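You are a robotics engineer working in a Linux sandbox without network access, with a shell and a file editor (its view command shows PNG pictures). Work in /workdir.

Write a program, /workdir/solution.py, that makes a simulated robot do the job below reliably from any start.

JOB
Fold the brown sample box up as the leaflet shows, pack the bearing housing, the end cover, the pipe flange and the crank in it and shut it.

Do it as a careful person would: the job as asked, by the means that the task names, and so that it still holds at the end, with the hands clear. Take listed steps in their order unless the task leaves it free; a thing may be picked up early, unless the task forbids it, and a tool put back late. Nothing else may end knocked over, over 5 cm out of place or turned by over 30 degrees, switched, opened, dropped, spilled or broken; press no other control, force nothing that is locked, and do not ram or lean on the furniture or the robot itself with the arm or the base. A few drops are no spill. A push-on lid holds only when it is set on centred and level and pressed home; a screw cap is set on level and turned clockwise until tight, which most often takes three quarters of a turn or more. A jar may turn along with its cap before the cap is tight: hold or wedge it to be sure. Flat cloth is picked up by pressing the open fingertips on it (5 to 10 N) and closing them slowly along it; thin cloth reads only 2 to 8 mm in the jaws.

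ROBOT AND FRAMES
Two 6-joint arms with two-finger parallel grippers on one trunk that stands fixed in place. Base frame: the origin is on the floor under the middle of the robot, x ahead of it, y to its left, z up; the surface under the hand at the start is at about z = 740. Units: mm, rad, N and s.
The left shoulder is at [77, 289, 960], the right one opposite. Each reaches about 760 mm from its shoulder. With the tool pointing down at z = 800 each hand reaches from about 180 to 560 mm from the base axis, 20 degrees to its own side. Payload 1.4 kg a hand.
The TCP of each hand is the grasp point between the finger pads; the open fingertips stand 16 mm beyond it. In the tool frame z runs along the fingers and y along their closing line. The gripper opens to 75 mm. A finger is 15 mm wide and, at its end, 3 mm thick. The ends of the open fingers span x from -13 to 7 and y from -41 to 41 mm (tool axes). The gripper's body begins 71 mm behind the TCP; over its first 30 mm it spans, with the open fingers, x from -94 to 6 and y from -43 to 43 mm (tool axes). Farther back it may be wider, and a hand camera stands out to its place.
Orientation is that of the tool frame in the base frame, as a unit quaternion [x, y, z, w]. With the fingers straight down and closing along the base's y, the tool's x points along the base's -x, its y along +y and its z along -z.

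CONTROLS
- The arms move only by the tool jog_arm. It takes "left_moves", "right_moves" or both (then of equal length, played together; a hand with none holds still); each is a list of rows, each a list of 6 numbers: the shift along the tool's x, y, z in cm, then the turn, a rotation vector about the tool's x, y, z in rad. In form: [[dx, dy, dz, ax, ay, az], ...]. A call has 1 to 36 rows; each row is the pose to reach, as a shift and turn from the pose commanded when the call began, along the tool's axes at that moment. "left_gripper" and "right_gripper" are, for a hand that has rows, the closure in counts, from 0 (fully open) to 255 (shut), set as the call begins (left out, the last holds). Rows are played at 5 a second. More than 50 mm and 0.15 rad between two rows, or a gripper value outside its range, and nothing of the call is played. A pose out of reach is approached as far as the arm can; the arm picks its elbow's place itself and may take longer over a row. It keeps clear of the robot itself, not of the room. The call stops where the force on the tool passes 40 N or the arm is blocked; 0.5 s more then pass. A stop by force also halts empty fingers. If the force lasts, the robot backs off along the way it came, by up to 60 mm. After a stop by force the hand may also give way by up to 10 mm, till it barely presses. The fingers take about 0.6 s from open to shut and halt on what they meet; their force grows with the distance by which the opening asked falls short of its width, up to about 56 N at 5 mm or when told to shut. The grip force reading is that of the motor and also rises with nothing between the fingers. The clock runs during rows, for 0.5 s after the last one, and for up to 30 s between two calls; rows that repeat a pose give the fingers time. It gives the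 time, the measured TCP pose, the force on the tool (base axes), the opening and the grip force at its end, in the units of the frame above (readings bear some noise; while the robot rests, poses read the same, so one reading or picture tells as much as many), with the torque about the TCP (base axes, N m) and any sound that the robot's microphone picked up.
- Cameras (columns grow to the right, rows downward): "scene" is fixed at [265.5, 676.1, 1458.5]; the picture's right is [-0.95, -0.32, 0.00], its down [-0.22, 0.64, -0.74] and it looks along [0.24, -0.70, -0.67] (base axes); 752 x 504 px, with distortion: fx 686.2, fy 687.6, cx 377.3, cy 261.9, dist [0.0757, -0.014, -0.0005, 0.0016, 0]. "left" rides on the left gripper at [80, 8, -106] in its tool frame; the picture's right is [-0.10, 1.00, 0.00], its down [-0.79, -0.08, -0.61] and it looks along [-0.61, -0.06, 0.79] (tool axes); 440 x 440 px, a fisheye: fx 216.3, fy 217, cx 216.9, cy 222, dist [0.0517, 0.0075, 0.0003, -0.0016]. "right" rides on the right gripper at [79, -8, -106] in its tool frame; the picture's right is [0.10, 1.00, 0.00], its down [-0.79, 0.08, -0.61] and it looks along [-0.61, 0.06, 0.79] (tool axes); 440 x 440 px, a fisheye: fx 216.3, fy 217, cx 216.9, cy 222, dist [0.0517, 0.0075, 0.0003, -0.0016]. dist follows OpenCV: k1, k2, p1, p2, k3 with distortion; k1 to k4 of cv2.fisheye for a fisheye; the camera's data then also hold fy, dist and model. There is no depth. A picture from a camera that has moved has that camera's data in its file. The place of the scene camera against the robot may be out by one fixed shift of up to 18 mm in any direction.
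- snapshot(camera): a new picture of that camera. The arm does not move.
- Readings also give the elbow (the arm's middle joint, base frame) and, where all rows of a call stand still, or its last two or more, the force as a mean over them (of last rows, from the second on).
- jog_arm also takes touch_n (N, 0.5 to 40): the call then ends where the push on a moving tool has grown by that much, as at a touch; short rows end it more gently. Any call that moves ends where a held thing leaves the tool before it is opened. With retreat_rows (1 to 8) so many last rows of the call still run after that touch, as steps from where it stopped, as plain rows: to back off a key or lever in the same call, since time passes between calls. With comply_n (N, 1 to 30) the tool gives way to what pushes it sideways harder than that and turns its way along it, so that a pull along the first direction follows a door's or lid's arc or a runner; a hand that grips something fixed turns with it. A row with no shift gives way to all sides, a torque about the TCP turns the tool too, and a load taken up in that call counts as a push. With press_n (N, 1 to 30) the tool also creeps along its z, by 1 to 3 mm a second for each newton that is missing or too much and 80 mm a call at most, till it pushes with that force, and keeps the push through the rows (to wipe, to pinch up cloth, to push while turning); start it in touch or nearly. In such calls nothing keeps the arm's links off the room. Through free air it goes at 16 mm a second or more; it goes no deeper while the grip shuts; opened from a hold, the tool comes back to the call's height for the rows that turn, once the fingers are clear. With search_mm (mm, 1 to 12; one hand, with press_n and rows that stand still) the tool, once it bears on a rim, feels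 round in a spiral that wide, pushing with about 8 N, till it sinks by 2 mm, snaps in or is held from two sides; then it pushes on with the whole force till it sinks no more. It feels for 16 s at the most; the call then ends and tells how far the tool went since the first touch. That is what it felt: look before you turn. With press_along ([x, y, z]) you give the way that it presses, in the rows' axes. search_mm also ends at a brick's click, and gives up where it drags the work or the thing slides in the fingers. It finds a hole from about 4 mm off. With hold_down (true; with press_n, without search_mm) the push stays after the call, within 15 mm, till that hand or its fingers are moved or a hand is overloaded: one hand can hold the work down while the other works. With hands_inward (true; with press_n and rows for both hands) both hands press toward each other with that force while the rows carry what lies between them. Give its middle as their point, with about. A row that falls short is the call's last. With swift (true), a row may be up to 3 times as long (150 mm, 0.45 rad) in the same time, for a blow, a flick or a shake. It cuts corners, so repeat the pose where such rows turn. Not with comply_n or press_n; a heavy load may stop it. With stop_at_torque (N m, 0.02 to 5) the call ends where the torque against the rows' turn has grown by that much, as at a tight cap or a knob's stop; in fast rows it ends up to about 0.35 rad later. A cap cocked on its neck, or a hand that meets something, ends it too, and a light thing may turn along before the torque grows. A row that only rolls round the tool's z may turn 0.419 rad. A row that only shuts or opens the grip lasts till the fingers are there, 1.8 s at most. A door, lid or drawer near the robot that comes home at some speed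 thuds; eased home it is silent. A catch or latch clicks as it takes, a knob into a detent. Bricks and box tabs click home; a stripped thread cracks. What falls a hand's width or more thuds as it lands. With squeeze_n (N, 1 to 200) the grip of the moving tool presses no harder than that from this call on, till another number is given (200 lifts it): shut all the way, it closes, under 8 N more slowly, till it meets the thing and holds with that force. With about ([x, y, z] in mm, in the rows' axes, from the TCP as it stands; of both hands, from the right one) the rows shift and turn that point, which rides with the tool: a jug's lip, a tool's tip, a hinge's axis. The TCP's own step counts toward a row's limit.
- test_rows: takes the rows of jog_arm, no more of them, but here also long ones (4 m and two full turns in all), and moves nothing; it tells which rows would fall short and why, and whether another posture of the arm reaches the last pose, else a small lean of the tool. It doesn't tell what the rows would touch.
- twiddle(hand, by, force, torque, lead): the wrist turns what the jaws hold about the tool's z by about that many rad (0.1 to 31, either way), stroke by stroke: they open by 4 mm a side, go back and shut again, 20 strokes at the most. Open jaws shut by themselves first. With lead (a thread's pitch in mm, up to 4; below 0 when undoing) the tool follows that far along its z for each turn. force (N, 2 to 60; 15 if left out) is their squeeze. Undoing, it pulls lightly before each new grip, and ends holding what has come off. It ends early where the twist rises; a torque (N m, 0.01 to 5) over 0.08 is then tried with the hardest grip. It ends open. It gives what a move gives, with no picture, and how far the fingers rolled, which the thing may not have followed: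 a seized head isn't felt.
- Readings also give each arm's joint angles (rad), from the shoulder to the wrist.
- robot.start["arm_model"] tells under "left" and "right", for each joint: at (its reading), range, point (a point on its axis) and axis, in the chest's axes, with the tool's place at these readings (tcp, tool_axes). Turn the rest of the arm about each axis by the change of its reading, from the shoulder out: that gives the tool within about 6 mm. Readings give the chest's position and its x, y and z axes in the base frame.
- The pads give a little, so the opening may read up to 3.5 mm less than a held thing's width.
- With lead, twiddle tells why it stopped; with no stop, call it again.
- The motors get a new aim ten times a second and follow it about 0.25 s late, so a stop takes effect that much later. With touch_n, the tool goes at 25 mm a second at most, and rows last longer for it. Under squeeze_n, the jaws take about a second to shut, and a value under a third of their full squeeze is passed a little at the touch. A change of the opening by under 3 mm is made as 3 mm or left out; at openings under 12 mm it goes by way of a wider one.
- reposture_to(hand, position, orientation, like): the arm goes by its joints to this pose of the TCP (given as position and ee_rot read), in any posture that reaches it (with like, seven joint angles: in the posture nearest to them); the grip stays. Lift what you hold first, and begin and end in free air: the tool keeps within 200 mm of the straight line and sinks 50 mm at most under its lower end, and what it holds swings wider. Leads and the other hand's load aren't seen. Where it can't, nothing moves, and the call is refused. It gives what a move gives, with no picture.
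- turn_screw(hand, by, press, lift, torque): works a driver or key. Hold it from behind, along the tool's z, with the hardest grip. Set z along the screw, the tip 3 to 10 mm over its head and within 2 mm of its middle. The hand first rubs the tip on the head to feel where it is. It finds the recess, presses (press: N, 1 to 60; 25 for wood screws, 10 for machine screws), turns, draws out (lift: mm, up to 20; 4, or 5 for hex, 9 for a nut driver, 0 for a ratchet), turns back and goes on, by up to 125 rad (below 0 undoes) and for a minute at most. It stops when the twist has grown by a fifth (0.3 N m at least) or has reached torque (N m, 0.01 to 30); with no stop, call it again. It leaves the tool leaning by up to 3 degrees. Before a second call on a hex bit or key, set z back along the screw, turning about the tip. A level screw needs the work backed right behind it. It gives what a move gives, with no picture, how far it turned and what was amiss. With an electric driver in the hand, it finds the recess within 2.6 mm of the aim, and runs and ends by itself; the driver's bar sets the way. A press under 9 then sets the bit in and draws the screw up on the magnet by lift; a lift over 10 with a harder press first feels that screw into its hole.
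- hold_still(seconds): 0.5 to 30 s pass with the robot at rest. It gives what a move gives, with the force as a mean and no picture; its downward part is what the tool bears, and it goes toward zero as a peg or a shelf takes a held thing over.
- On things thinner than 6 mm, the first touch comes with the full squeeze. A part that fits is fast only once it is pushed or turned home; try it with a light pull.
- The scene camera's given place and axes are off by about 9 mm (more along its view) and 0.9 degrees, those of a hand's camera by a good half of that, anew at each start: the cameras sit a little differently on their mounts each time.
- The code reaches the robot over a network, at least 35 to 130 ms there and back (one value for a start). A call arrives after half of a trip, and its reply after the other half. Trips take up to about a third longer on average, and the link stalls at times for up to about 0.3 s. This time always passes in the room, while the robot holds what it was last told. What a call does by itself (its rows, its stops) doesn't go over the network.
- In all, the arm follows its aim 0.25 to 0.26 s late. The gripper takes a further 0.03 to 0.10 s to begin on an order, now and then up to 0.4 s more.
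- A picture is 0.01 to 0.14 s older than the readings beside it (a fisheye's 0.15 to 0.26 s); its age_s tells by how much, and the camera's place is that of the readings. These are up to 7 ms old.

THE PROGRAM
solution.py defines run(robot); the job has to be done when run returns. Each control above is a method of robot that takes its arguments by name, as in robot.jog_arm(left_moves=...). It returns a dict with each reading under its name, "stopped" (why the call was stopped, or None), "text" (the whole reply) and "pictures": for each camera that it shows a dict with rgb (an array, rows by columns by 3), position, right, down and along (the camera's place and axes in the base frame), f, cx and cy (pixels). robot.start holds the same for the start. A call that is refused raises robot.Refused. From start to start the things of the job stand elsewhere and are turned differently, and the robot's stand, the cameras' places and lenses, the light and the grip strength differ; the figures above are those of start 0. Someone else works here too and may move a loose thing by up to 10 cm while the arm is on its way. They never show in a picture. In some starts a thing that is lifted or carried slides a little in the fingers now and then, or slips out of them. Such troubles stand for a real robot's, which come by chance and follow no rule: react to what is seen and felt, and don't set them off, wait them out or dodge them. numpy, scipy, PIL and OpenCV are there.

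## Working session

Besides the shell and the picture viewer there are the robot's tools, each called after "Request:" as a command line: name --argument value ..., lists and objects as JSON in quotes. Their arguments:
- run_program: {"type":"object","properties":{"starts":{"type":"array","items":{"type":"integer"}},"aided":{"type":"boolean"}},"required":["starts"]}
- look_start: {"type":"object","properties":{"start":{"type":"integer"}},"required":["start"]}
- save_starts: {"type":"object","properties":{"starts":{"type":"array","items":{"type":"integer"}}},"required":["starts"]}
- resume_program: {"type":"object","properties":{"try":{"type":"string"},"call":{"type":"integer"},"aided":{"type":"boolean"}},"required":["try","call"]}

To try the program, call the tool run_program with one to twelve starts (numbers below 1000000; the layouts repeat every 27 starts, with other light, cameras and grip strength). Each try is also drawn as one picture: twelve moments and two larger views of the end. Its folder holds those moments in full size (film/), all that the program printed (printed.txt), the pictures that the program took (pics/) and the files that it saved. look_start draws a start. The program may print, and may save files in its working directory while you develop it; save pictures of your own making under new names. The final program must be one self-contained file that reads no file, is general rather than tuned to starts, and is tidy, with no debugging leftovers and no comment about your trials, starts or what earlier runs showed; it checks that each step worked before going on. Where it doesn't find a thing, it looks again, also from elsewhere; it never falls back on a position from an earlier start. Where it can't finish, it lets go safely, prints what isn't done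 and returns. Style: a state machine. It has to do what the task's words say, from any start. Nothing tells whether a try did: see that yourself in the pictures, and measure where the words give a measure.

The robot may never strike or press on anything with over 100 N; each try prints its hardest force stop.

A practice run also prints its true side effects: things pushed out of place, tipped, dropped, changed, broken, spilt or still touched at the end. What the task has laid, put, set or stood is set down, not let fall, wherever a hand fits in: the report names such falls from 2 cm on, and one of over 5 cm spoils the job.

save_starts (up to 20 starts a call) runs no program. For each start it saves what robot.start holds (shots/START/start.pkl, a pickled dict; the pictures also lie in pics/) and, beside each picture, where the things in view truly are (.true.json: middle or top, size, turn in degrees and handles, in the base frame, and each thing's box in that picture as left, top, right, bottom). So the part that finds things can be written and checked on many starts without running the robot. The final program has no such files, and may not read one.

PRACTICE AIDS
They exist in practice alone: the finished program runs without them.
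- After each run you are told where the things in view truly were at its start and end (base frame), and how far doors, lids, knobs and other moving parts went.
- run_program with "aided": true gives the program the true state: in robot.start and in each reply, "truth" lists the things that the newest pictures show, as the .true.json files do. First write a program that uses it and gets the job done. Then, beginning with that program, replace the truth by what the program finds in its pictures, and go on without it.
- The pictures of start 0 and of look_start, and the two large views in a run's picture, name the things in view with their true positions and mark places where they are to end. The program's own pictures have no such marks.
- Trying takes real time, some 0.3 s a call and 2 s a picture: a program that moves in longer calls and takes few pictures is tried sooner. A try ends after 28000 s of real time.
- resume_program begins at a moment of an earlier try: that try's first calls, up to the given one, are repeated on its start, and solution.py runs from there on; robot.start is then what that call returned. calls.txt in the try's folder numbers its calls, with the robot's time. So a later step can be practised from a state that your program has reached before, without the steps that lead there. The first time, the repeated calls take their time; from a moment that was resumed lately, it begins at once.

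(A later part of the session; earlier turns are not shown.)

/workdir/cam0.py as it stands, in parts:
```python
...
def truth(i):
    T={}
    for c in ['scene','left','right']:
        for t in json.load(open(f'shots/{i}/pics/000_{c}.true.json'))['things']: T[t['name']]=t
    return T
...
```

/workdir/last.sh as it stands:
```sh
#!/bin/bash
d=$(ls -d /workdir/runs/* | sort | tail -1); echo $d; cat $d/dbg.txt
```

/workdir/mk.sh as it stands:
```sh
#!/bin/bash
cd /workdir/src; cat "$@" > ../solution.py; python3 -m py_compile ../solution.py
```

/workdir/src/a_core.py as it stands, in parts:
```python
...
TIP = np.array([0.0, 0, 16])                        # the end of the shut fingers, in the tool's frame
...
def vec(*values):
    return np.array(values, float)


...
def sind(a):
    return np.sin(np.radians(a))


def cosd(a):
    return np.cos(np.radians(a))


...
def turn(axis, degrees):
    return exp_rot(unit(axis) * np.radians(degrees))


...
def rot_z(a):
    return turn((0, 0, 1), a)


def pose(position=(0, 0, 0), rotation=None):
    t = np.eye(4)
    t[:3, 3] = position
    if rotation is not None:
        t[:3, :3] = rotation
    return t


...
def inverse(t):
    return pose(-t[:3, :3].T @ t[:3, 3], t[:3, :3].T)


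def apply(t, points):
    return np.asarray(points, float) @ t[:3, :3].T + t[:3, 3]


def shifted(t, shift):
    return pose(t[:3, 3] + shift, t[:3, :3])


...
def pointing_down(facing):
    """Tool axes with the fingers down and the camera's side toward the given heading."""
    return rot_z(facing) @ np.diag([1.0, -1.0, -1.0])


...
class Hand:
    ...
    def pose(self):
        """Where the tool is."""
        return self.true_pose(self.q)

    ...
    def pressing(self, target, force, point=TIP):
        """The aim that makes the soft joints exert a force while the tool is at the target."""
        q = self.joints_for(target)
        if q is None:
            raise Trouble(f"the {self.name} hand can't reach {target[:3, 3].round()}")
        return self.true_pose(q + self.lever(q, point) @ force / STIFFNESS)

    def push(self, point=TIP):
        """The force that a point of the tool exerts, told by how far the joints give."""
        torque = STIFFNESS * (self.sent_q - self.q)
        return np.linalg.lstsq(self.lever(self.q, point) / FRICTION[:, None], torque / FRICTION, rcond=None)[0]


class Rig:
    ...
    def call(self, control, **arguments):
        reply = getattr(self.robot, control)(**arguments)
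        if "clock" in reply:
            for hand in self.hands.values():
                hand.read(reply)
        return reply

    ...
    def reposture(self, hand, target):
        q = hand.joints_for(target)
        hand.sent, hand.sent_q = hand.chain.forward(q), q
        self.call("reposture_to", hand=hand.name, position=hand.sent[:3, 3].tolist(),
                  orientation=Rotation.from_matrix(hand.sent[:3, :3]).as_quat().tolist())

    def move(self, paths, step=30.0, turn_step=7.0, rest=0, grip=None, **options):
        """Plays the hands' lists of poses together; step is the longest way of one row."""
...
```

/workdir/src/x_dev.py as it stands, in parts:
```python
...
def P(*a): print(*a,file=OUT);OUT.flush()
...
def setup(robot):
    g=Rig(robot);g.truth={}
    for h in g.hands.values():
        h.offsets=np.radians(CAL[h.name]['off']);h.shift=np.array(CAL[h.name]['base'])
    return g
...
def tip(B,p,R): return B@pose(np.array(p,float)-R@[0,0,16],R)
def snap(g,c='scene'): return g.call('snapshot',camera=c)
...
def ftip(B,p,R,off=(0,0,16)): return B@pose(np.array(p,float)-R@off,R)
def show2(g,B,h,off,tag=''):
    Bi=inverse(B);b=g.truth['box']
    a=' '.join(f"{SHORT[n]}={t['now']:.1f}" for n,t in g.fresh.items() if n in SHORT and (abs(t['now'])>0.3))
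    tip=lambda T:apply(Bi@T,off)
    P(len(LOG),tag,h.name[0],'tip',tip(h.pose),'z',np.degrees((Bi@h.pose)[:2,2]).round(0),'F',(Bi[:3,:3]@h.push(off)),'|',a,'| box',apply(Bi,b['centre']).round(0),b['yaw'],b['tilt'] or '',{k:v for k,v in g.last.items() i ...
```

```bash
cd /workdir; cat > src/e1.py <<'EOF'
def experiment(robot):
    g=setup(robot);L,R=g.left,g.right
    B=pose([411.3,-25.2,740],rot_z(-82.5));RB=B[:3,:3]
    D=pointing_down(-90)
    g.reposture(L,tip(B,[-200,0,150],D));g.reposture(R,tip(B,[200,0,150],D))
    snap(g)
    def pinch(h,hinge,n,width,press,squeeze,rolls,facing=-90,first=14):
        hinge=vec(*hinge,0);n=vec(*n,0);ax=np.cross([0,0,1],n)
        Rt=lambda a:turn(ax,a)@pointing_down(facing)
        s=np.sign((Rt(0).T@n)[1])
        A=hinge+n*(75-6-width)+[0,0,2.8]
        def T(a,w,f,dz=0):
            off=vec(0,s*w/2,16)
            return h.pressing(ftip(B,A+[0,0,dz],Rt(a),off),vec(0,0,-f),off)
        offA=lambda:vec(0,s*h.width/2,16);offB=lambda:vec(0,-s*h.width/2,16)
        def rep(tag):
            show2(g,B,h,offA(),tag);P('     B',apply(inverse(B)@h.pose,offB()),'w',h.width,'grip',g.last[h.name+'_finger_force'])
        try:
            g.move({h:T(-2.5,75,0,40)},grip={h:0},squeeze_n=200)
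            g.move({h:[T(-2.5,75,0,5),T(-2.5,75,3),T(-2.5,75,first)]},step=12);rep('press')
            g.move({h:T(-2.5,69,first)},grip={h:255},rest=4,squeeze_n=6);rep('close')
            g.move({h:T(-2.5,h.width,press)},step=12);rep('press')
            g.move({h:T(-2.5,h.width,press)},rest=2,squeeze_n=squeeze);rep('squeeze')
            for a in rolls:
                g.move({h:T(a,h.width,press)},turn_step=5,squeeze_n=squeeze);rep(f'roll {a}')
            g.move({h:T(rolls[-1],h.width,5)},step=12);rep('ease')
        except Trouble as e: P(e);rep('stop')
        g.move({h:shifted(T(0,75,0,50),RB@n*-10)},grip={h:0},squeeze_n=200);rep('up')
    pinch(L,(-96.5,0),(1,0),38.8,22,12,(2,8,14,20,26))
    g.move({L:tip(B,[-200,0,150],D)})
    pinch(R,(96.5,0),(-1,0),38.8,22,15,(24,))
EOF
./mk.sh a_core.py x_dev.py e1.py
```

```text
(no output)
```

Request:
run_program --starts '[3]' --aided true

```text
start 3: the program ran to its end; ended at 34 s after 24 calls; force stops 0; side effects: none; picture: runs/011_start3/film.png
truly, at the start (base frame, mm): brown sample box middle [411.0, -25.0, 741.0], turned -83.0 degrees; bearing housing middle [277.0, 190.0, 751.0], turned -87.0 degrees; brown sample box inside top [413.0, -25.0, 743.0], turned -83.0 degrees; end cover middle [433.0, 278.0, 751.0], turned 3.0 degrees; pipe flange middle [459.0, -294.0, 752.0], turned -11.0 degrees; crank middle [296.0, -242.0, 751.0], turned 163.0 degrees; brown sample box right front ear middle [330.0, -153.0, 741.0], turned to 0.0 degrees (shut 90.0, open 0.0); brown sample box wall top middle [293.0, -40.0, 741.0], turned to 0.0 degrees (shut 90.0, open 0.0); brown sample box inner wall middle [271.0, -43.0, 741.0], turned to 0.0 degrees (shut 90.0, open 0.0); brown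 sample box front wall middle [316.0, -38.0, 741.0], turned to -0.0 degrees (shut 90.0, open 0.0); brown sample box right side middle [426.0, -140.0, 741.0], turned to 0.0 degrees (shut 90.0, open 0.0); brown sample box left front ear middle [299.0, 77.0, 741.0], turned to 0.0 degrees (shut 90.0, open 0.0); brown sample box left side middle [396.0, 90.0, 741.0], turned to 0.0 degrees (shut 90.0, open 0.0); brown sample box right back ear middle [521.0, -127.0, 741.0], turned to 0.0 degrees (shut 90.0, open 0.0); brown sample box back wall middle [507.0, -12.0, 741.0], turned to -0.0 degrees (shut 90.0, open 0.0); brown sample box left back ear middle [491.0, 102.0, 741.0], turned to 0.0 degrees (shut 90.0, open 0.0)
truly, at the end (base frame, mm): brown sample box middle [439.0, -49.0, 741.0], turned -85.0 degrees; bearing housing middle [277.0, 190.0, 751.0], turned -87.0 degrees; brown sample box inside top [441.0, -49.0, 743.0], turned -85.0 degrees; end cover middle [433.0, 278.0, 751.0], turned 3.0 degrees; pipe flange middle [459.0, -294.0, 752.0], turned -11.0 degrees; crank middle [296.0, -242.0, 751.0], turned 163.0 degrees; brown sample box right side middle [450.0, -165.0, 742.0], turned to 0.1 degrees (shut 90.0, open 0.0); brown sample box right front ear middle [353.0, -174.0, 742.0], turned to 0.3 degrees (shut 90.0, open 0.0); brown sample box front wall middle [343.0, -58.0, 742.0], turned to 0.2 degrees (shut 90.0, open 0.0); brown sample box right back ear middle [545.0, -156.0, 742.0], turned to 0.6 degrees (shut 90.0, open 0.0); brown sample box wall top middle [320.0, -60.0, 742.0], turned to -0.0 degrees (shut 90.0, open 0.0); brown sample box inner wall middle [298.0, -62.0, 742.0], turned to -0.0 degrees (shut 90.0, open 0.0); brown sample box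 back wall middle [535.0, -40.0, 742.0], turned to 0.0 degrees (shut 90.0, open 0.0); brown sample box left side middle [428.0, 66.0, 743.0], turned to 5.7 degrees (shut 90.0, open 0.0); brown sample box left front ear middle [331.0, 57.0, 743.0], turned to -0.0 degrees (shut 90.0, open 0.0); brown sample box right lid wing middle [638.0, -138.0, 742.0], turned to -0.0 degrees (shut 90.0, open 0.0)
truly, parts that move: brown sample box right front ear turns from 90 (shut) to 0 (open) degrees: 0 at the start, 0 to 0.3 on the way, 0.3 at the end; brown sample box wall top turns from 90 (shut) to 0 (open) degrees: 0 at the start, 0 to 0 on the way, -0 at the end; brown sample box inner wall turns from 90 (shut) to 0 (open) degrees: 0 at the start, 0 to 0 on the way, -0 at the end; brown sample box front wall turns from 90 (shut) to 0 (open) degrees: -0 at the start, -0 to 0.3 on the way, 0.2 at the end; brown sample box right side turns from 90 (shut) to 0 (open) degrees: 0 at the start, 0 to 0.1 on the way, 0.1 at the end; brown sample box left front ear turns from 90 (shut) to 0 (open) degrees: 0 at the start, 0 to 0 on the way, -0 at the end; brown sample box left side turns from 90 (shut) to 0 (open) degrees: 0 at the start, 0 to 16.8 on the way, 5.7 at the end; brown sample box right back ear turns from 90 (shut) to 0 (open) degrees: 0 at the start, 0 to 0.7 on the way, 0.6 at the end
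```

```bash
cd /workdir; ./last.sh
```

```text
/workdir/runs/011_start3
5 press l tip [-70.5  -0.8  -0. ] z [ 1. -0.] F [  0.3  -0.1 -13.4] |  | box [-0. -0.  1.] -83.0  
     B [-145.5   -0.7   -2. ] w 75.0 grip 0.0
6 close l tip [-71.3  -1.   -0.2] z [ 2. -0.] F [  0.   -0.1 -13.2] |  | box [-1. -0.  1.] -83.0  
     B [-137.4   -1.    -2.2] w 66.1 grip 5.3
7 press l tip [-71.9  -1.   -2. ] z [ 1. -0.] F [ -0.   -0.3 -20.7] |  | box [-1. -0.  1.] -83.0  
     B [-137.9   -1.    -3.6] w 66.1 grip 6.1
8 squeeze l tip [-71.9  -1.   -2. ] z [ 1. -0.] F [ -0.   -0.3 -20.7] |  | box [-1. -0.  1.] -83.0  
     B [-137.9   -1.    -3.6] w 66.0 grip 14.4
9 roll 2 l tip [-71.9  -1.4  -1.8] z [-2. -1.] F [ -0.2  -0.3 -21. ] | LS=6.9 | box [-1. -0.  1.] -83.0  
     B [-137.5   -1.5    0.9] w 65.6 grip 12.8
10 roll 8 l tip [-71.6  -1.7  -2.2] z [-8. -1.] F [ -0.3  -0.2 -20.6] | LS=16.8 | box [-1. -0.  1.] -83.0  
     B [-135.9   -1.8    6.9] w 64.9 grip 9.6
11 roll 14 l tip [-72.9  -0.4  -1.3] z [-14.   0.] F [ -0.8   0.1 -19.8] | LS=5.7 | box [-3.  0.  1.] -83.0  
     B [-121.9   -0.4   10.9] w 50.5 grip 0.1
12 roll 20 l tip [-76.3   0.7  -1.7] z [-19.   0.] F [ -1.1   0.1 -18.9] | LS=5.7 | box [-6.  2.  1.] -83.0  
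     B [-99.6   0.4   6.5] w 24.7 grip 0.0
13 roll 26 l tip [-74.6   1.1  -1.9] z [-24.   0.] F [ -0.8   0.  -18.7] | LS=5.7 | box [-9.  2.  1.] -83.0  
     B [-74.6   1.1  -1.9] w 0.0 grip 13.8
14 ease l tip [-31.1  36.9  10.1] z [-17.   8.] F [-4.  -4.3 -8.1] | LS=5.7 | box [22. 25.  1.] -85.0  
     B [-31.1  36.9  10.1] w 0.0 grip 14.0
15 up l tip [-79.6   0.   49.5] z [-1. -1.] F [0.4 0.2 0.5] | LS=5.7 RB=0.6 | box [31. 26.  1.] -84.0  
     B [-154.6    0.    50.4] w 75.0 grip 0.2
18 press r tip [71.2 -1.3  0.6] z [0. 0.] F [ -0.9  -0.  -12.6] | RB=0.6 LS=5.7 | box [31. 26.  1.] -84.0  
     B [145.8  -1.    0.9] w 74.6 grip 0.0
19 close r tip [72.2 -1.   0.2] z [ 0. -0.] F [ -1.4   0.  -13.1] | RB=0.6 LS=5.7 | box [31. 26.  1.] -84.0  
     B [144.6  -0.7   0.5] w 72.4 grip 3.7
20 press r tip [72.8 -1.9 -0.7] z [ 0. -0.] F [ -0.8   0.  -20.7] | RB=0.6 LS=5.7 | box [31. 26.  1.] -84.0  
     B [145.2  -1.6  -0.2] w 72.4 grip 3.6
21 squeeze r tip [77.2 -1.7 -0.6] z [0. 0.] F [ -0.5  -0.1 -20.9] | RB=0.6 LS=5.7 | box [31. 26.  1.] -84.0  
     B [141.5  -1.4  -0.1] w 64.3 grip 8.5
22 roll 24 r tip [79. -0.  1.] z [22.  0.] F [  1.9   0.1 -18.2] | RB=0.7 LS=5.7 | box [35. 26.  1.] -84.0  
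     B [100.3  -0.5   9.8] w 23.1 grip 0.1
23 ease r tip [78.9  1.   3.3] z [23.  0.] F [-0.3 -0.2 -3.3] | RB=0.7 LS=5.7 | box [38. 26.  1.] -84.0  
     B [78.9  1.   3.3] w 0.0 grip 40.4
24 up r tip [77.6 -0.7 50. ] z [ 0. -0.] F [0.  0.  0.8] | RB=0.6 LS=5.7 | box [27. 24.  1.] -85.0  
     B [152.6  -0.8  50.2] w 75.0 grip 0.1
```

```bash
cd /workdir; cat >> src/x_dev.py <<'EOF'
def truebox(g):
    """Box pose from the true hinge pivots."""
    b=g.truth['box'];return pose([b['centre'][0],b['centre'][1],740],rot_z(b['yaw']))
EOF
cat > src/e1.py <<'EOF'
def experiment(robot):
    g=setup(robot);L,R=g.left,g.right
    B=pose([411.3,-25.2,740],rot_z(-82.5));RB=B[:3,:3]
    D=pointing_down(-90)
    g.reposture(L,tip(B,[-200,0,150],D));g.reposture(R,tip(B,[200,0,150],D))
    snap(g)
    def pinch(h,hinge,n,width,inside,press,squeeze,rolls,facing=-90,first=12,ts=8):
        B=truebox(g);RB=B[:3,:3]
        hinge=vec(*hinge,0);n=vec(*n,0);ax=np.cross([0,0,1],n)
        Rt=lambda a:turn(ax,a)@pointing_down(facing)
        s=np.sign((Rt(0).T@n)[1])
        A=hinge+n*inside+[0,0,2.8];w0=min(75,inside+width+6);a0=-np.degrees(2.8/(w0-6))-1
        def T(a,w,f,dz=0):
            off=vec(0,s*w/2,16)
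            return h.pressing(ftip(B,A+[0,0,dz],Rt(a),off),vec(0,0,-f),off)
        offA=lambda:vec(0,s*h.width/2,16);offB=lambda:vec(0,-s*h.width/2,16)
        def rep(tag):
            show2(g,B,h,offA(),tag);P('     B',apply(inverse(B)@h.pose,offB()),'w',h.width,'grip',g.last[h.name+'_finger_force'])
        try:
            g.move({h:T(a0,w0,0,40)},grip={h:255*(1-w0/75)},squeeze_n=200)
            g.move({h:[T(a0,w0,0,5),T(a0,w0,3),T(a0,w0,first)]},step=12);rep('press')
            g.move({h:T(a0,w0-6,first)},grip={h:255},rest=3,squeeze_n=6);rep('close');w=h.width
            g.move({h:T(a0,w,press)},step=12)
            g.move({h:T(a0,w,press)},squeeze_n=squeeze);rep('squeeze')
            for a in rolls:
                g.move({h:T(a,w,press)},turn_step=ts,step=45,squeeze_n=squeeze);rep(f'roll {a}')
            g.move({h:[T(rolls[-1],w+10,2),T(rolls[-1],w+10,0,10)]},grip={h:255*(1-min(75,w+15)/75)},squeeze_n=200);rep('ease')
        except Trouble as e: P(e);rep('stop')
        g.move({h:T(0,75,0,60)},grip={h:0},squeeze_n=200);rep('up')
    pinch(L,(-96.5,0),(1,0),38.8,6,25,18,(36,))
    g.move({L:tip(B,[-200,0,150],D)})
    pinch(R,(96.5,0),(-1,0),38.8,25,25,20,(24,))
EOF
./mk.sh a_core.py x_dev.py e1.py
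```

```text
(no output)
```

Request:
run_program --starts '[3]' --aided true

```text
start 3: the program ran to its end; ended at 27 s after 19 calls; force stops 1, the hardest at 56 N; side effects: none; picture: runs/012_start3/film.png
truly, at the start (base frame, mm): brown sample box middle [411.0, -25.0, 741.0], turned -83.0 degrees; bearing housing middle [277.0, 190.0, 751.0], turned -87.0 degrees; brown sample box inside top [413.0, -25.0, 743.0], turned -83.0 degrees; end cover middle [433.0, 278.0, 751.0], turned 3.0 degrees; pipe flange middle [459.0, -294.0, 752.0], turned -11.0 degrees; crank middle [296.0, -242.0, 751.0], turned 163.0 degrees; brown sample box right front ear middle [330.0, -153.0, 741.0], turned to 0.0 degrees (shut 90.0, open 0.0); brown sample box wall top middle [293.0, -40.0, 741.0], turned to 0.0 degrees (shut 90.0, open 0.0); brown sample box inner wall middle [271.0, -43.0, 741.0], turned to 0.0 degrees (shut 90.0, open 0.0); brown sample box front wall middle [316.0, -38.0, 741.0], turned to -0.0 degrees (shut 90.0, open 0.0); brown sample box right side middle [426.0, -140.0, 741.0], turned to 0.0 degrees (shut 90.0, open 0.0); brown sample box left front ear middle [299.0, 77.0, 741.0], turned to 0.0 degrees (shut 90.0, open 0.0); brown sample box left side middle [396.0, 90.0, 741.0], turned to 0.0 degrees (shut 90.0, open 0.0); brown sample box right back ear middle [521.0, -127.0, 741.0], turned to 0.0 degrees (shut 90.0, open 0.0); brown sample box back wall middle [507.0, -12.0, 741.0], turned to -0.0 degrees (shut 90.0, open 0.0); brown sample box left back ear middle [491.0, 102.0, 741.0], turned to 0.0 degrees (shut 90.0, open 0.0)
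truly, at the end (base frame, mm): brown sample box middle [426.0, -50.0, 742.0], turned -85.0 degrees; bearing housing middle [277.0, 190.0, 751.0], turned -87.0 degrees; brown sample box inside top [428.0, -49.0, 743.0], turned -85.0 degrees; end cover middle [433.0, 278.0, 751.0], turned 3.0 degrees; pipe flange middle [459.0, -294.0, 752.0], turned -11.0 degrees; crank middle [296.0, -242.0, 751.0], turned 163.0 degrees; brown sample box right side middle [437.0, -165.0, 747.0], turned to 14.8 degrees (shut 90.0, open 0.0); brown sample box right front ear middle [340.0, -173.0, 747.0], turned to 0.3 degrees (shut 90.0, open 0.0); brown sample box right back ear middle [532.0, -155.0, 747.0], turned to 0.2 degrees (shut 90.0, open 0.0); brown sample box front wall middle [330.0, -58.0, 742.0], turned to 0.6 degrees (shut 90.0, open 0.0); brown sample box back wall middle [522.0, -41.0, 742.0], turned to 0.0 degrees (shut 90.0, open 0.0); brown sample box wall top middle [308.0, -61.0, 742.0], turned to 0.0 degrees (shut 90.0, open 0.0); brown sample box left side middle [416.0, 66.0, 746.0], turned to 12.7 degrees (shut 90.0, open 0.0); brown sample box inner wall middle [285.0, -63.0, 742.0], turned to -0.0 degrees (shut 90.0, open 0.0); brown sample box left front ear middle [319.0, 56.0, 746.0], turned to 0.0 degrees (shut 90.0, open 0.0); brown sample box right lid wing middle [625.0, -138.0, 742.0], turned to 0.0 degrees (shut 90.0, open 0.0)
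truly, parts that move: brown sample box right front ear turns from 90 (shut) to 0 (open) degrees: 0 at the start, 0 to 0.3 on the way, 0.3 at the end; brown sample box wall top turns from 90 (shut) to 0 (open) degrees: 0 at the start, 0 to 0 on the way, 0 at the end; brown sample box inner wall turns from 90 (shut) to 0 (open) degrees: 0 at the start, 0 to 0 on the way, -0 at the end; brown sample box front wall turns from 90 (shut) to 0 (open) degrees: -0 at the start, -0 to 0.8 on the way, 0.6 at the end; brown sample box right side turns from 90 (shut) to 0 (open) degrees: 0 at the start, 0 to 14.8 on the way, 14.8 at the end; brown sample box left front ear turns from 90 (shut) to 0 (open) degrees: 0 at the start, 0 to 0 on the way, 0 at the end; brown sample box left side turns from 90 (shut) to 0 (open) degrees: 0 at the start, 0 to 12.7 on the way, 12.7 at the end; brown sample box right back ear turns from 90 (shut) to 0 (open) degrees: 0 at the start, 0 to 0.2 on the way, 0.2 at the end
```

```bash
cd /workdir; ./last.sh
```

```text
/workdir/runs/012_start3
5 press l tip [-94.9   0.7   0.6] z [3. 0.] F [  0.6  -0.3 -11.2] |  | box [ 0. -0.  1.] -83.0  
     B [-145.6    0.7   -2.2] w 50.7 grip 0.1
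6 close l tip [-97.1  -0.3   0.7] z [3. 0.] F [  0.5  -0.2 -11.4] |  | box [-3. -1.  1.] -83.0  
     B [-137.6   -0.3   -1.6] w 40.6 grip 7.0
8 squeeze l tip [-98.2  -1.   -2.7] z [ 3. -0.] F [  0.2  -0.3 -23.4] |  | box [-3. -1.  1.] -83.0  
     B [-138.7   -1.    -4.6] w 40.5 grip 15.1
stopped in row 3 (left hand): the force on the tool passed its limit at 56 N (the readings are from after the stop); the commanded pose is now the measured one
9 stop l tip [-83.9  13.3   8.7] z [-28.   2.] F [0. 0. 0.] | LS=12.7 F=0.8 | box [9. 4. 1.] -85.0  
     B [-117.2   14.    27.4] w 38.2 grip 0.0
10 up l tip [-91.9  -3.5  55.3] z [-1. -1.] F [-0.9  0.3  3.3] | LS=12.7 F=0.4 | box [26. 12.  1.] -85.0  
     B [-166.9   -6.9   56.6] w 75.0 grip 0.0
13 press r tip [76.3 -2.2  0.4] z [-2. -0.] F [ -0.6  -0.1 -11. ] | F=0.4 LS=12.7 | box [-0.  0.  1.] -85.0  
     B [146.2  -2.8  -2. ] w 69.9 grip 0.0
14 close r tip [78.  -3.1  0.5] z [-2. -0.] F [ -0.4  -0.1 -11.3] | LS=12.7 | box [ 2. -0.  1.] -84.0  
     B [138.3  -3.4  -1.9] w 60.4 grip 7.9
16 squeeze r tip [78.4 -3.6 -1.2] z [-2. -1.] F [ -0.5  -0.2 -24.1] | LS=12.7 | box [ 2. -0.  1.] -84.0  
     B [138.6  -3.8  -3.1] w 60.2 grip 19.8
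17 roll 24 r tip [81.2 -2.1  0.6] z [23. -1.] F [  0.7  -0.  -22.3] | RS=14.8 F=0.6 LS=12.7 | box [1. 1. 1.] -85.0  
     B [118.5  -2.5  16.7] w 40.6 grip 0.0
18 ease r tip [75.5 -4.7  5.6] z [25. -1.] F [-1.3  0.4  2. ] | RS=14.8 F=0.6 LS=12.7 | box [ 1. -0.  2.] -85.0  
     B [143.1  -3.9  38.1] w 75.0 grip 0.0
19 up r tip [71.6 -2.4 60.7] z [ 0. -1.] F [0.1 0.4 0.7] | RS=14.8 F=0.6 LS=12.7 | box [ 1. -0.  2.] -85.0  
     B [146.6  -2.9  61.1] w 75.0 grip 0.0
```

```bash
cd /workdir; cat > src/e1.py <<'EOF'
def experiment(robot):
    g=setup(robot);L,R=g.left,g.right
    B=pose([411.3,-25.2,740],rot_z(-82.5));RB=B[:3,:3]
    D=pointing_down(-90)
    g.reposture(L,tip(B,[-200,0,150],D));g.reposture(R,tip(B,[200,0,150],D))
    snap(g)
    cl=lambda w:255*(1-np.clip(w,0,75)/75)
    def pinch(h,hinge,n,width,inside,press,squeeze,rolls,facing=-90,first=10,ts=8):
        B=truebox(g);RB=B[:3,:3]
        hinge=vec(*hinge,0);n=vec(*n,0);ax=np.cross([0,0,1],n)
        Rt=lambda a:turn(ax,a)@pointing_down(facing)
        s=np.sign((Rt(0).T@n)[1])
        A=hinge+n*inside+[0,0,2.8];w0=min(75,inside+width+7);a0=-np.degrees(2.8/(w0-6))-1
        def T(a,w,f,dz=0):
            off=vec(0,s*w/2,16)
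            return h.pressing(ftip(B,A+[0,0,dz],Rt(a),off),vec(0,0,-f),off)
        offA=lambda:vec(0,s*h.width/2,16);offB=lambda:vec(0,-s*h.width/2,16)
        def rep(tag):
            show2(g,B,h,offA(),tag);P('     B',apply(inverse(B)@h.pose,offB()),'w',h.width,'grip',g.last[h.name+'_finger_force'])
        try:
            g.move({h:T(a0,w0,0,40)},grip={h:cl(w0)},squeeze_n=200)
            g.move({h:[T(a0,w0,0,5),T(a0,w0,3),T(a0,w0,first)]},step=12)
            g.move({h:T(a0,w0-6,first)},grip={h:cl(w0-20)},rest=3,squeeze_n=6);rep('close');w=h.width
            g.move({h:T(a0,w,press)},step=12)
            g.move({h:T(a0,w,press)},grip={h:cl(w-7)},squeeze_n=squeeze)
            for a in rolls:
                g.move({h:T(a,w-a/8,press)},turn_step=ts,step=45,squeeze_n=squeeze);rep(f'roll {a}')
            g.move({h:[T(rolls[-1],w,2),T(rolls[-1],w+10,0,10)]},grip={h:cl(w+15)},squeeze_n=200)
        except Trouble as e: P(e);rep('stop')
        g.move({h:T(0,75,0,60)},grip={h:0},squeeze_n=200);rep('up')
    for k in range(3):
        pinch(L,(-96.5,0),(1,0),38.8,15,18,14,(32,))
        if g.truth['left side']['now']>35: break
    g.move({L:tip(B,[-200,0,150],D)})
    for k in range(3):
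        pinch(R,(96.5,0),(-1,0),38.8,4,20,17,(15,25,35,45),ts=7)
        if g.truth['right side']['now']>35: break
EOF
./mk.sh a_core.py x_dev.py e1.py
```

```text
(no output)
```

Request:
run_program --starts '[3]' --aided true

```text
start 3: the program ran to its end; ended at 91 s after 51 calls; force stops 0; side effects: none; picture: runs/013_start3/film.png
truly, at the start (base frame, mm): brown sample box middle [411.0, -25.0, 741.0], turned -83.0 degrees; bearing housing middle [277.0, 190.0, 751.0], turned -87.0 degrees; brown sample box inside top [413.0, -25.0, 743.0], turned -83.0 degrees; end cover middle [433.0, 278.0, 751.0], turned 3.0 degrees; pipe flange middle [459.0, -294.0, 752.0], turned -11.0 degrees; crank middle [296.0, -242.0, 751.0], turned 163.0 degrees; brown sample box right front ear middle [330.0, -153.0, 741.0], turned to 0.0 degrees (shut 90.0, open 0.0); brown sample box wall top middle [293.0, -40.0, 741.0], turned to 0.0 degrees (shut 90.0, open 0.0); brown sample box inner wall middle [271.0, -43.0, 741.0], turned to 0.0 degrees (shut 90.0, open 0.0); brown sample box front wall middle [316.0, -38.0, 741.0], turned to -0.0 degrees (shut 90.0, open 0.0); brown sample box right side middle [426.0, -140.0, 741.0], turned to 0.0 degrees (shut 90.0, open 0.0); brown sample box left front ear middle [299.0, 77.0, 741.0], turned to 0.0 degrees (shut 90.0, open 0.0); brown sample box left side middle [396.0, 90.0, 741.0], turned to 0.0 degrees (shut 90.0, open 0.0); brown sample box right back ear middle [521.0, -127.0, 741.0], turned to 0.0 degrees (shut 90.0, open 0.0); brown sample box back wall middle [507.0, -12.0, 741.0], turned to -0.0 degrees (shut 90.0, open 0.0); brown sample box left back ear middle [491.0, 102.0, 741.0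], turned to 0.0 degrees (shut 90.0, open 0.0)
truly, at the end (base frame, mm): brown sample box middle [424.0, -29.0, 741.0], turned -87.0 degrees; bearing housing middle [277.0, 190.0, 751.0], turned -87.0 degrees; brown sample box inside top [426.0, -29.0, 743.0], turned -87.0 degrees; end cover middle [433.0, 278.0, 751.0], turned 3.0 degrees; pipe flange middle [459.0, -294.0, 752.0], turned -11.0 degrees; crank middle [296.0, -242.0, 751.0], turned 163.0 degrees; brown sample box right side middle [430.0, -142.0, 752.0], turned to 31.0 degrees (shut 90.0, open 0.0); brown sample box right back ear middle [526.0, -137.0, 752.0], turned to 0.4 degrees (shut 90.0, open 0.0); brown sample box right front ear middle [333.0, -147.0, 752.0], turned to 0.4 degrees (shut 90.0, open 0.0); brown sample box back wall middle [520.0, -24.0, 742.0], turned to 0.0 degrees (shut 90.0, open 0.0); brown sample box front wall middle [328.0, -34.0, 742.0], turned to 0.3 degrees (shut 90.0, open 0.0); brown sample box left side middle [418.0, 86.0, 745.0], turned to 11.0 degrees (shut 90.0, open 0.0); brown sample box left front ear middle [321.0, 81.0, 745.0], turned to -0.0 degrees (shut 90.0, open 0.0); brown sample box wall top middle [305.0, -36.0, 742.0], turned to -0.0 degrees (shut 90.0, open 0.0); brown sample box right lid wing middle [620.0, -125.0, 742.0], turned to 0.0 degrees (shut 90.0, open 0.0); brown sample box inner wall middle [283.0, -37.0, 742.0], turned to 0.0 degrees (shut 90.0, open 0.0)
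truly, parts that move: brown sample box right front ear turns from 90 (shut) to 0 (open) degrees: 0 at the start, 0 to 0.4 on the way, 0.4 at the end; brown sample box wall top turns from 90 (shut) to 0 (open) degrees: 0 at the start, 0 to 0 on the way, -0 at the end; brown sample box inner wall turns from 90 (shut) to 0 (open) degrees: 0 at the start, 0 to 0 on the way, 0 at the end; brown sample box front wall turns from 90 (shut) to 0 (open) degrees: -0 at the start, -0 to 0.6 on the way, 0.3 at the end; brown sample box right side turns from 90 (shut) to 0 (open) degrees: 0 at the start, 0 to 64.6 on the way, 31 at the end; brown sample box left front ear turns from 90 (shut) to 0 (open) degrees: 0 at the start, 0 to 0 on the way, -0 at the end; brown sample box left side turns from 90 (shut) to 0 (open) degrees: 0 at the start, 0 to 11 on the way, 11 at the end; brown sample box right back ear turns from 90 (shut) to 0 (open) degrees: 0 at the start, 0 to 0.4 on the way, 0.4 at the end
```

```bash
cd /workdir; ./last.sh
```

```text
/workdir/runs/013_start3
6 close l tip [-88.6  -0.5   0.9] z [3. 0.] F [ 0.5 -0.3 -9.4] |  | box [-3. -1.  1.] -83.0  
     B [-138.6   -0.3   -1.4] w 50.0 grip 4.2
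9 roll 32 l tip [-72.7  11.3  -0.6] z [-27.   2.] F [ -1.1  -1.2 -16.7] | LS=9.8 F=0.6 | box [8. 8. 1.] -84.0  
     B [-111.4   11.7   20.3] w 43.9 grip 0.0
11 up l tip [-83.5  -1.4  60.3] z [-0. -0.] F [-0.1  0.1  0.9] | LS=9.8 F=0.4 RF=0.4 RB=0.4 | box [19. 13.  1.] -84.0  
     B [-158.1   -1.7   60.8] w 74.6 grip 0.1
14 close l tip [-89.4  -0.    1. ] z [3. 0.] F [ 0.4 -0.2 -9.7] | LS=10.4 F=0.4 RF=0.4 | box [-2. -1.  1.] -84.0  
     B [-136.7   -0.    -1.2] w 47.3 grip 4.4
the left hand can't reach [416.  49. 768.]
16 stop l tip [-90.1   0.5  -0.9] z [2. 0.] F [  0.6  -0.5 -17.5] | LS=10.5 F=0.4 RF=0.4 | box [-2. -1.  1.] -84.0  
     B [-136.6    0.5   -2.9] w 46.6 grip 11.9
17 up l tip [-79.8  -1.9  62.8] z [ 0. -0.] F [-0.4  0.3  0.2] | LS=10.5 F=0.4 RF=0.4 RB=0.4 | box [-0. -1.  1.] -84.0  
     B [-154.4   -1.5   62.3] w 74.6 grip 0.0
20 close l tip [-88.1  -1.4   0.9] z [3. 0.] F [ 0.5 -0.1 -9.4] | LS=10.9 F=0.4 RF=0.4 | box [-2.  0.  1.] -84.0  
     B [-138.3   -1.4   -1.4] w 50.2 grip 4.7
the left hand can't reach [415.  50. 769.]
22 stop l tip [-87.9  -2.7  -1.3] z [ 2. -0.] F [  0.2  -0.2 -16.8] | LS=11.0 F=0.4 RF=0.4 | box [-2. -1.  1.] -84.0  
     B [-137.    -2.6   -3.2] w 49.1 grip 11.0
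23 up l tip [-81.9  -0.8  62.2] z [ 1. -0.] F [-0.3  0.  -0.2] | LS=11.0 F=0.4 RF=0.4 RB=0.4 | box [-1. -1.  1.] -84.0  
     B [-156.9   -0.8   61.5] w 75.0 grip 0.0
27 close r tip [97.6 -1.7  0.7] z [-3. -0.] F [-0.5  0.1 -9.3] | RF=0.4 RB=0.4 F=0.4 LS=11.0 | box [ 2. -0.  1.] -84.0  
     B [137.6  -1.6  -1.7] w 40.0 grip 7.7
30 roll 15 r tip [98.2 -2.5  0.5] z [15. -1.] F [ -0.4  -0.1 -18.9] | RS=19.4 RF=0.4 RB=0.4 F=0.4 LS=11.0 | box [ 2. -0.  1.] -84.0  
     B [133.8  -2.4  10.2] w 36.9 grip 14.2
31 roll 25 r tip [99.1 -2.2  1.6] z [25. -1.] F [ -0.6   0.  -18.8] | RS=29.4 RF=0.4 RB=0.4 F=0.4 LS=11.0 | box [ 2. -0.  1.] -84.0  
     B [130.5  -2.1  16.4] w 34.7 grip 10.4
32 roll 35 r tip [97.6 -2.4  1.8] z [33. -1.] F [ -0.7   0.2 -18.5] | RS=38.6 RF=0.4 RB=0.4 F=0.4 LS=11.0 | box [ 2. -0.  1.] -84.0  
     B [126.1  -2.3  21.6] w 34.7 grip 10.4
the right hand can't reach [ 434. -134.  766.]
32 stop r tip [97.6 -2.4  1.8] z [33. -1.] F [ -0.7   0.2 -18.5] | RS=38.6 RF=0.4 RB=0.4 F=0.4 LS=11.0 | box [ 2. -0.  1.] -84.0  
     B [126.1  -2.3  21.6] w 34.7 grip 10.4
33 up r tip [94.8  0.4 60.4] z [0. 0.] F [-0.1 -0.2  0.8] | RS=12.4 RB=0.4 RF=0.4 LS=11.0 F=0.5 | box [-6.  1.  1.] -86.0  
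     B [169.3  -0.1  60.7] w 74.6 grip 0.0
36 close r tip [99.8 -0.9  0.9] z [-4. -0.] F [-0.5 -0.  -9.5] | RS=12.7 RF=0.4 RB=0.4 F=0.5 LS=11.0 | box [ 2. -0.  2.] -85.0  
     B [136.3  -0.8  -1.4] w 36.6 grip 7.0
39 roll 15 r tip [98.1 -1.8  0.3] z [15. -1.] F [ -0.4  -0.2 -18.8] | RS=31.8 RF=0.4 RB=0.4 F=0.5 LS=11.0 | box [ 2. -0.  1.] -85.0  
     B [132.8  -1.8   9.6] w 35.9 grip 14.8
40 roll 25 r tip [97.5 -1.7  1.2] z [24. -1.] F [ -0.7   0.2 -19. ] | RS=42.5 RF=0.4 RB=0.4 F=0.5 LS=11.0 | box [ 2. -0.  1.] -85.0  
     B [129.4  -1.7  16.2] w 35.2 grip 13.6
41 roll 35 r tip [96.1 -1.5  1. ] z [33. -1.] F [ -0.8   0.3 -18.8] | RS=52.4 RF=0.4 RB=0.4 F=0.5 LS=11.0 | box [ 2. -0.  1.] -85.0  
     B [124.7  -1.6  20.9] w 34.9 grip 14.5
the right hand can't reach [ 430. -127.  765.]
41 stop r tip [96.1 -1.5  1. ] z [33. -1.] F [ -0.8   0.3 -18.8] | RS=52.4 RF=0.4 RB=0.4 F=0.5 LS=11.0 | box [ 2. -0.  1.] -85.0  
     B [124.7  -1.6  20.9] w 34.9 grip 14.5
42 up r tip [93.1  2.  62.4] z [0. 0.] F [-0.2 -0.1  0.1] | RS=23.0 RB=0.4 RF=0.4 F=0.4 LS=11.0 | box [-4.  0.  1.] -86.0  
     B [167.9   1.7  62.9] w 74.8 grip 0.0
45 close r tip [99.4 -1.9  0.4] z [-4. -0.] F [-0.3  0.  -9.3] | RS=23.0 RF=0.4 RB=0.4 F=0.4 LS=11.0 | box [ 3. -0.  1.] -86.0  
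     B [135.5  -1.8  -1.9] w 36.2 grip 5.6
48 roll 15 r tip [99.1 -2.   0.7] z [15. -1.] F [ -0.4  -0.  -18.9] | RS=43.3 RF=0.4 RB=0.4 F=0.4 LS=11.0 | box [ 3. -0.  1.] -86.0  
     B [131.2  -2.3   9.5] w 33.3 grip 15.2
49 roll 25 r tip [97.7 -1.8  1.2] z [24. -1.] F [ -0.5   0.2 -18.8] | RS=53.5 RF=0.4 RB=0.4 F=0.4 LS=11.0 | box [ 3. -0.  1.] -86.0  
     B [127.6  -2.1  15.1] w 33.0 grip 13.6
50 roll 35 r tip [97.  -1.9  1.4] z [33. -1.] F [ -0.8   0.3 -18.8] | RS=64.6 RF=0.4 RB=0.4 F=0.4 LS=11.0 | box [ 3. -0.  1.] -86.0  
     B [123.3  -2.1  20. ] w 32.1 grip 14.7
the right hand can't reach [ 430. -123.  765.]
50 stop r tip [97.  -1.9  1.4] z [33. -1.] F [ -0.8   0.3 -18.8] | RS=64.6 RF=0.4 RB=0.4 F=0.4 LS=11.0 | box [ 3. -0.  1.] -86.0  
     B [123.3  -2.1  20. ] w 32.1 grip 14.7
51 up r tip [90.6  1.1 62.6] z [0. 0.] F [0.1 0.1 0.4] | RS=31.0 RB=0.4 RF=0.4 LS=11.0 | box [-2.  0.  1.] -87.0  
     B [165.6   1.2  62.7] w 75.0 grip 0.1
```

```bash
cd /workdir
cat > src/e1.py <<'EOF'
def experiment(robot):
    g=setup(robot);L,R=g.left,g.right
    B=pose([424,-29,740],rot_z(-87));RB=B[:3,:3]
    D=pointing_down(-90)
    g.reposture(R,tip(B,[170,0,80],D));g.reposture(L,tip(B,[-70,0,80],D))
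    snap(g);snap(g,'right')
    g.move({L:tip(B,[-40,0,20],D)},grip={L:255})
    H=tip(B,[-40,0,2.8],D)
    g.move({L:[H,L.pressing(H,vec(0,0,-22))]},step=10);show2(g,B,L,TIP,'hold')
    h=R;hinge=vec(96.5,0,1.4);n=vec(-1,0,0);Z=vec(0,0,1);ax=np.cross(Z,n)
    Rt=turn(ax,-35)@pointing_down(-90)
    def T(th,f,away=0):
        e=-n*cosd(th)+Z*sind(th);m=n*sind(th)+Z*cosd(th)
        if th<70: p=hinge+e*39-m*1.4+Rt@vec(0,0,9)-Rt@vec(0,1,0)*5*np.sign((Rt@vec(0,1,0))@n)
        else: p=hinge+e*31-m*4.4
        return h.pressing(ftip(B,p-m*away,Rt),RB@(m*f),TIP)
    g.move({h:shifted(T(31,0),RB@(n*-15+Z*30))},grip={h:255});g.move({h:[shifted(T(31,0),RB@(n*-15)),T(31,0)]},step=10)
    def rep(tag):
        show2(g,B,h,TIP,tag);th=g.truth['right side']['now'];m=n*sind(th)+Z*cosd(th);F=RB.T@h.push(TIP);p=apply(inverse(B)@h.pose,TIP)-hinge
        P('    normal',F@m,'M',np.cross(p,F)@ax/1000);return F@m
    f=3;last=31
    try:
      for peak in (90,120,150,175):
        for th in range(last+(0 if last>31 else 14),peak+1,15):
            g.move({h:T(th,f)},step=6);f=np.clip(rep(f'th {th}')+1,0,22)
        g.call('hold_still',seconds=4);rep('held')
        back=int(0.72*(peak-21.4))
        g.move({h:[T(a,f*(a-back)/(peak-back)) for a in np.linspace(peak,back,5)]+[T(back,0,12)]},step=8);rep('released')
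        g.call('hold_still',seconds=3);rep('later')
        last=peak-15;g.move({h:[T(back,0),T((back+last)/2,f/2)]},step=8)
    except Trouble as e: P(e);rep('stop')
EOF
./mk.sh a_core.py x_dev.py e1.py
```

```text
(no output)
```

Request:
resume_program --try "013_start3" --call 51 --aided true

```text
start 3: the program ran to its end; ended at 171 s after 39 calls; force stops 0; side effects: sb is still touched; sb right side is still touched; picture: runs/014_start3/film.png
truly, at the start (base frame, mm): brown sample box middle [411.0, -25.0, 741.0], turned -83.0 degrees; bearing housing middle [277.0, 190.0, 751.0], turned -87.0 degrees; brown sample box inside top [413.0, -25.0, 743.0], turned -83.0 degrees; end cover middle [433.0, 278.0, 751.0], turned 3.0 degrees; pipe flange middle [459.0, -294.0, 752.0], turned -11.0 degrees; crank middle [296.0, -242.0, 751.0], turned 163.0 degrees; brown sample box right front ear middle [330.0, -153.0, 741.0], turned to 0.0 degrees (shut 90.0, open 0.0); brown sample box wall top middle [293.0, -40.0, 741.0], turned to 0.0 degrees (shut 90.0, open 0.0); brown sample box inner wall middle [271.0, -43.0, 741.0], turned to 0.0 degrees (shut 90.0, open 0.0); brown sample box front wall middle [316.0, -38.0, 741.0], turned to -0.0 degrees (shut 90.0, open 0.0); brown sample box right side middle [426.0, -140.0, 741.0], turned to 0.0 degrees (shut 90.0, open 0.0); brown sample box left front ear middle [299.0, 77.0, 741.0], turned to 0.0 degrees (shut 90.0, open 0.0); brown sample box left side middle [396.0, 90.0, 741.0], turned to 0.0 degrees (shut 90.0, open 0.0); brown sample box right back ear middle [521.0, -127.0, 741.0], turned to 0.0 degrees (shut 90.0, open 0.0); brown sample box back wall middle [507.0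, -12.0, 741.0], turned to -0.0 degrees (shut 90.0, open 0.0); brown sample box left back ear middle [491.0, 102.0, 741.0], turned to 0.0 degrees (shut 90.0, open 0.0)
truly, at the end (base frame, mm): brown sample box middle [424.0, -29.0, 741.0], turned -87.0 degrees; bearing housing middle [277.0, 190.0, 751.0], turned -87.0 degrees; brown sample box inside top [426.0, -28.0, 743.0], turned -87.0 degrees; end cover middle [433.0, 278.0, 751.0], turned 3.0 degrees; pipe flange middle [459.0, -294.0, 752.0], turned -11.0 degrees; crank middle [296.0, -242.0, 751.0], turned 163.0 degrees; brown sample box right side middle [429.0, -112.0, 756.0], turned to 131.7 degrees (shut 90.0, open 0.0); brown sample box left side middle [418.0, 87.0, 745.0], turned to 10.9 degrees (shut 90.0, open 0.0); brown sample box right front ear middle [332.0, -120.0, 759.0], turned to -9.3 degrees (shut 90.0, open 0.0); brown sample box front wall middle [328.0, -34.0, 742.0], turned to 0.2 degrees (shut 90.0, open 0.0); brown sample box back wall middle [520.0, -23.0, 741.0], turned to 0.1 degrees (shut 90.0, open 0.0); brown sample box left front ear middle [321.0, 82.0, 745.0], turned to -0.0 degrees (shut 90.0, open 0.0); brown sample box left back ear middle [513.0, 92.0, 745.0], turned to 0.0 degrees (shut 90.0, open 0.0); brown sample box wall top middle [305.0, -35.0, 742.0], turned to -0.0 degrees (shut 90.0, open 0.0); brown sample box inner wall middle [283.0, -36.0, 742.0], turned to -0.0 degrees (shut 90.0, open 0.0); brown sample box lid middle [611.0, -19.0, 742.0], turned to -0.1 degrees (shut 90.0, open 0.0)
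truly, parts that move: brown sample box right front ear turns from 90 (shut) to 0 (open) degrees: 0 at the start, -18.1 to 0.4 on the way, -9.3 at the end; brown sample box wall top turns from 90 (shut) to 0 (open) degrees: 0 at the start, 0 to 0 on the way, -0 at the end; brown sample box inner wall turns from 90 (shut) to 0 (open) degrees: 0 at the start, 0 to 0 on the way, -0 at the end; brown sample box front wall turns from 90 (shut) to 0 (open) degrees: -0 at the start, -0 to 0.6 on the way, 0.2 at the end; brown sample box right side turns from 90 (shut) to 0 (open) degrees: 0 at the start, 0 to 142.4 on the way, 131.7 at the end; brown sample box left front ear turns from 90 (shut) to 0 (open) degrees: 0 at the start, 0 to 0 on the way, -0 at the end; brown sample box left side turns from 90 (shut) to 0 (open) degrees: 0 at the start, 0 to 11 on the way, 10.9 at the end; brown sample box right back ear turns from 90 (shut) to 0 (open) degrees: 0 at the start, -18.1 to 0.4 on the way, -9.2 at the end
```

```bash
cd /workdir; ./last.sh | sed 's/RF=0.[0-9] //; s/RB=0.[0-9] //; s/ F=0.[0-9]//; s/LS=1[0-9.]*//'
```

```text
/workdir/runs/014_start3
6 hold l tip [-42.4   1.1  -1.8] z [-0.  0.] F [ -0.   -0.2 -20.6] |  RS=31.0 | box [0. 0. 1.] -87.0  
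9 th 45 r tip [123.9   0.7  20.2] z [-33.   0.] F [-2.4 -0.1  1. ] | RS=43.8  | box [0. 0. 1.] -87.0  
    normal 2.386871807865839 M 0.07251558912978982
10 th 60 r tip [118.3   1.1  25.2] z [-33.   0.] F [-3.8  0.   0.3] | RS=55.0  | box [0. 0. 1.] -87.0  
    normal 3.2727151886460737 M 0.09656736808890898
11 th 75 r tip [110.7   1.4  29.8] z [-33.   0.] F [-4.7 -0.1 -0.1] | RS=67.6  | box [0. 0. 1.] -87.0  
    normal 4.323298596526467 M 0.13234943391380077
12 th 90 r tip [99.3  0.9 32. ] z [-33.   0.] F [-4.7 -0.2 -0.1] | RS=88.1  | box [0. 0. 1.] -87.0  
    normal 4.740990315667836 M 0.14493404460630135
13 held r tip [98.4  1.  32.8] z [-33.   0.] F [-4.6 -0.2 -0. ] | RS=88.5  | box [0. 0. 1.] -87.0  
    normal 4.601572766726181 M 0.14431952984240154
14 released r tip [130.9  -0.5  13.3] z [-33.  -0.] F [-0.2  0.2 -0.3] | RS=50.0  | box [0. 0. 1.] -87.0  
    normal -0.03215034204014387 M -0.00788969796832673
15 later r tip [130.9  -0.5  13.3] z [-33.  -0.] F [-0.2  0.2 -0.3] | RS=50.0  | box [0. 0. 1.] -87.0  
    normal -0.03215034204014387 M -0.00788969796832673
17 th 75 r tip [101.2  -2.   29.3] z [-34.  -1.] F [-3.2  0.1  2.4] | RS=82.3  | box [0. 0. 1.] -87.0  
    normal 3.513986359368304 M 0.10122754651861277
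18 th 90 r tip [99.7 -1.7 28.9] z [-33.  -0.] F [-3.6 -0.   0.8] | RS=86.6  | box [0. 0. 1.] -87.0  
    normal 3.684344977641914 M 0.10286168261785693
19 th 105 r tip [93.8 -1.6 29.5] z [-33.  -0.] F [-4.4 -0.  -1.1] | RS=97.3  | box [0. 0. 1.] -87.0  
    normal 4.506840239201236 M 0.12670515936758295
20 th 120 r tip [86.  -1.3 28.2] z [-32.  -0.] F [-4.8  0.2 -2. ] | RS=111.3  | box [0. 0. 1.] -87.0  
    normal 5.238401748686073 M 0.15065143549536958
21 held r tip [86.  -1.3 28.2] z [-32.  -0.] F [-4.8  0.2 -2. ] | RS=111.8  | box [0. 0. 1.] -87.0  
    normal 5.239503087336829 M 0.15065143549536958
22 released r tip [122.2   1.3  26.7] z [-33.   0.] F [-0.  -0.3  0.1] | RS=64.5  | box [0. 0. 1.] -87.0  
    normal 0.04219004955116024 M 0.0020213678131110052
23 later r tip [122.1   1.7  26.3] z [-33.   0.] F [ 0.  -0.3  0.1] | RS=64.5  | box [0. 0. 1.] -87.0  
    normal 0.03561290917203329 M 0.0029138084315456962
25 th 105 r tip [84.  -3.3 33.3] z [-34.  -1.] F [-3.5  0.2 -0.6] | RS=112.5  | box [0. 0. 1.] -87.0  
    normal 3.506418653499289 M 0.12073636485645085
26 th 120 r tip [81.5 -3.3 32.1] z [-34.  -1.] F [-3.2  0.3 -2.7] | RS=117.1  | box [0. 0. 1.] -87.0  
    normal 4.110102142704072 M 0.13992697952835345
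27 th 135 r tip [74.8 -3.8 27.8] z [-33.  -0.] F [-2.9  0.1 -3.6] | RS=128.3  | box [0. 0. 1.] -87.0  
    normal 4.452390178589262 M 0.15283652976267711
28 th 150 r tip [71.7 -4.1 25.1] z [-33.  -1.] F [-3.4  0.5 -6. ] | RS=135.4  RF=-1.9 RB=-1.9 | box [0. 0. 1.] -87.0  
    normal 6.682569204065375 M 0.230504960102076
29 held r tip [71.7 -4.1 25.1] z [-33.  -1.] F [-3.4  0.5 -6. ] | RS=135.7  RF=-3.0 RB=-2.9 | box [0. 0. 1.] -87.0  
    normal 6.692543402387045 M 0.23021681827855217
30 released r tip [110.8  -1.   31.6] z [-33.  -0.] F [0.5 0.1 0.6] | RS=79.6  RF=-1.4 RB=-1.4 | box [0. 0. 1.] -87.0  
    normal -0.36250773209005444 M -0.006183851060243312
31 later r tip [110.8  -1.   31.7] z [-33.  -0.] F [0.5 0.1 0.5] | RS=79.5  RF=-1.4 RB=-1.4 | box [0. 0. 1.] -87.0  
    normal -0.3800155651315439 M -0.0069679112948678075
33 th 135 r tip [73.   0.6 24. ] z [-33.   0.] F [-3.5 -0.4 -3.5] | RS=135.3  RB=-1.9 RF=-2.0 | box [0. 0. 1.] -87.0  
    normal 4.984893240092114 M 0.16217163978161747
34 th 150 r tip [72.6  0.4 23.7] z [-33.   0.] F [-3.7  0.1 -6.2] | RS=136.2  RB=-3.5 RF=-3.5 | box [0. 0. 1.] -87.0  
    normal 6.995242674804318 M 0.2294219314741453
35 th 165 r tip [70.9  0.9 20.7] z [-33.   0.] F [ -4.2   0.3 -10.6] | RS=141.8  RB=-14.2 RF=-14.2 | box [0. 0. 1.] -87.0  
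    normal 10.933555790322588 M 0.35290974469240777
36 held r tip [71.   0.5 19.9] z [-33.   0.] F [ -4.1   0.3 -10.4] | RS=142.4  RB=-18.1 RF=-18.1 | box [0. 0. 1.] -87.0  
    normal 10.785029005341785 M 0.34259760045361304
37 released r tip [100.2  -1.9  31.6] z [-33.  -1.] F [0.9 0.3 1.1] | RS=91.4  RF=-9.3 RB=-9.2 | box [0. 0. 1.] -87.0  
    normal -0.900805579486528 M -0.022272311852476773
38 later r tip [100.1  -1.5  31.6] z [-33.  -1.] F [0.9 0.2 1.2] | RS=91.2  RF=-9.3 RB=-9.2 | box [0. 0. 1.] -87.0  
    normal -0.9496048741343459 M -0.023761488919295016
```

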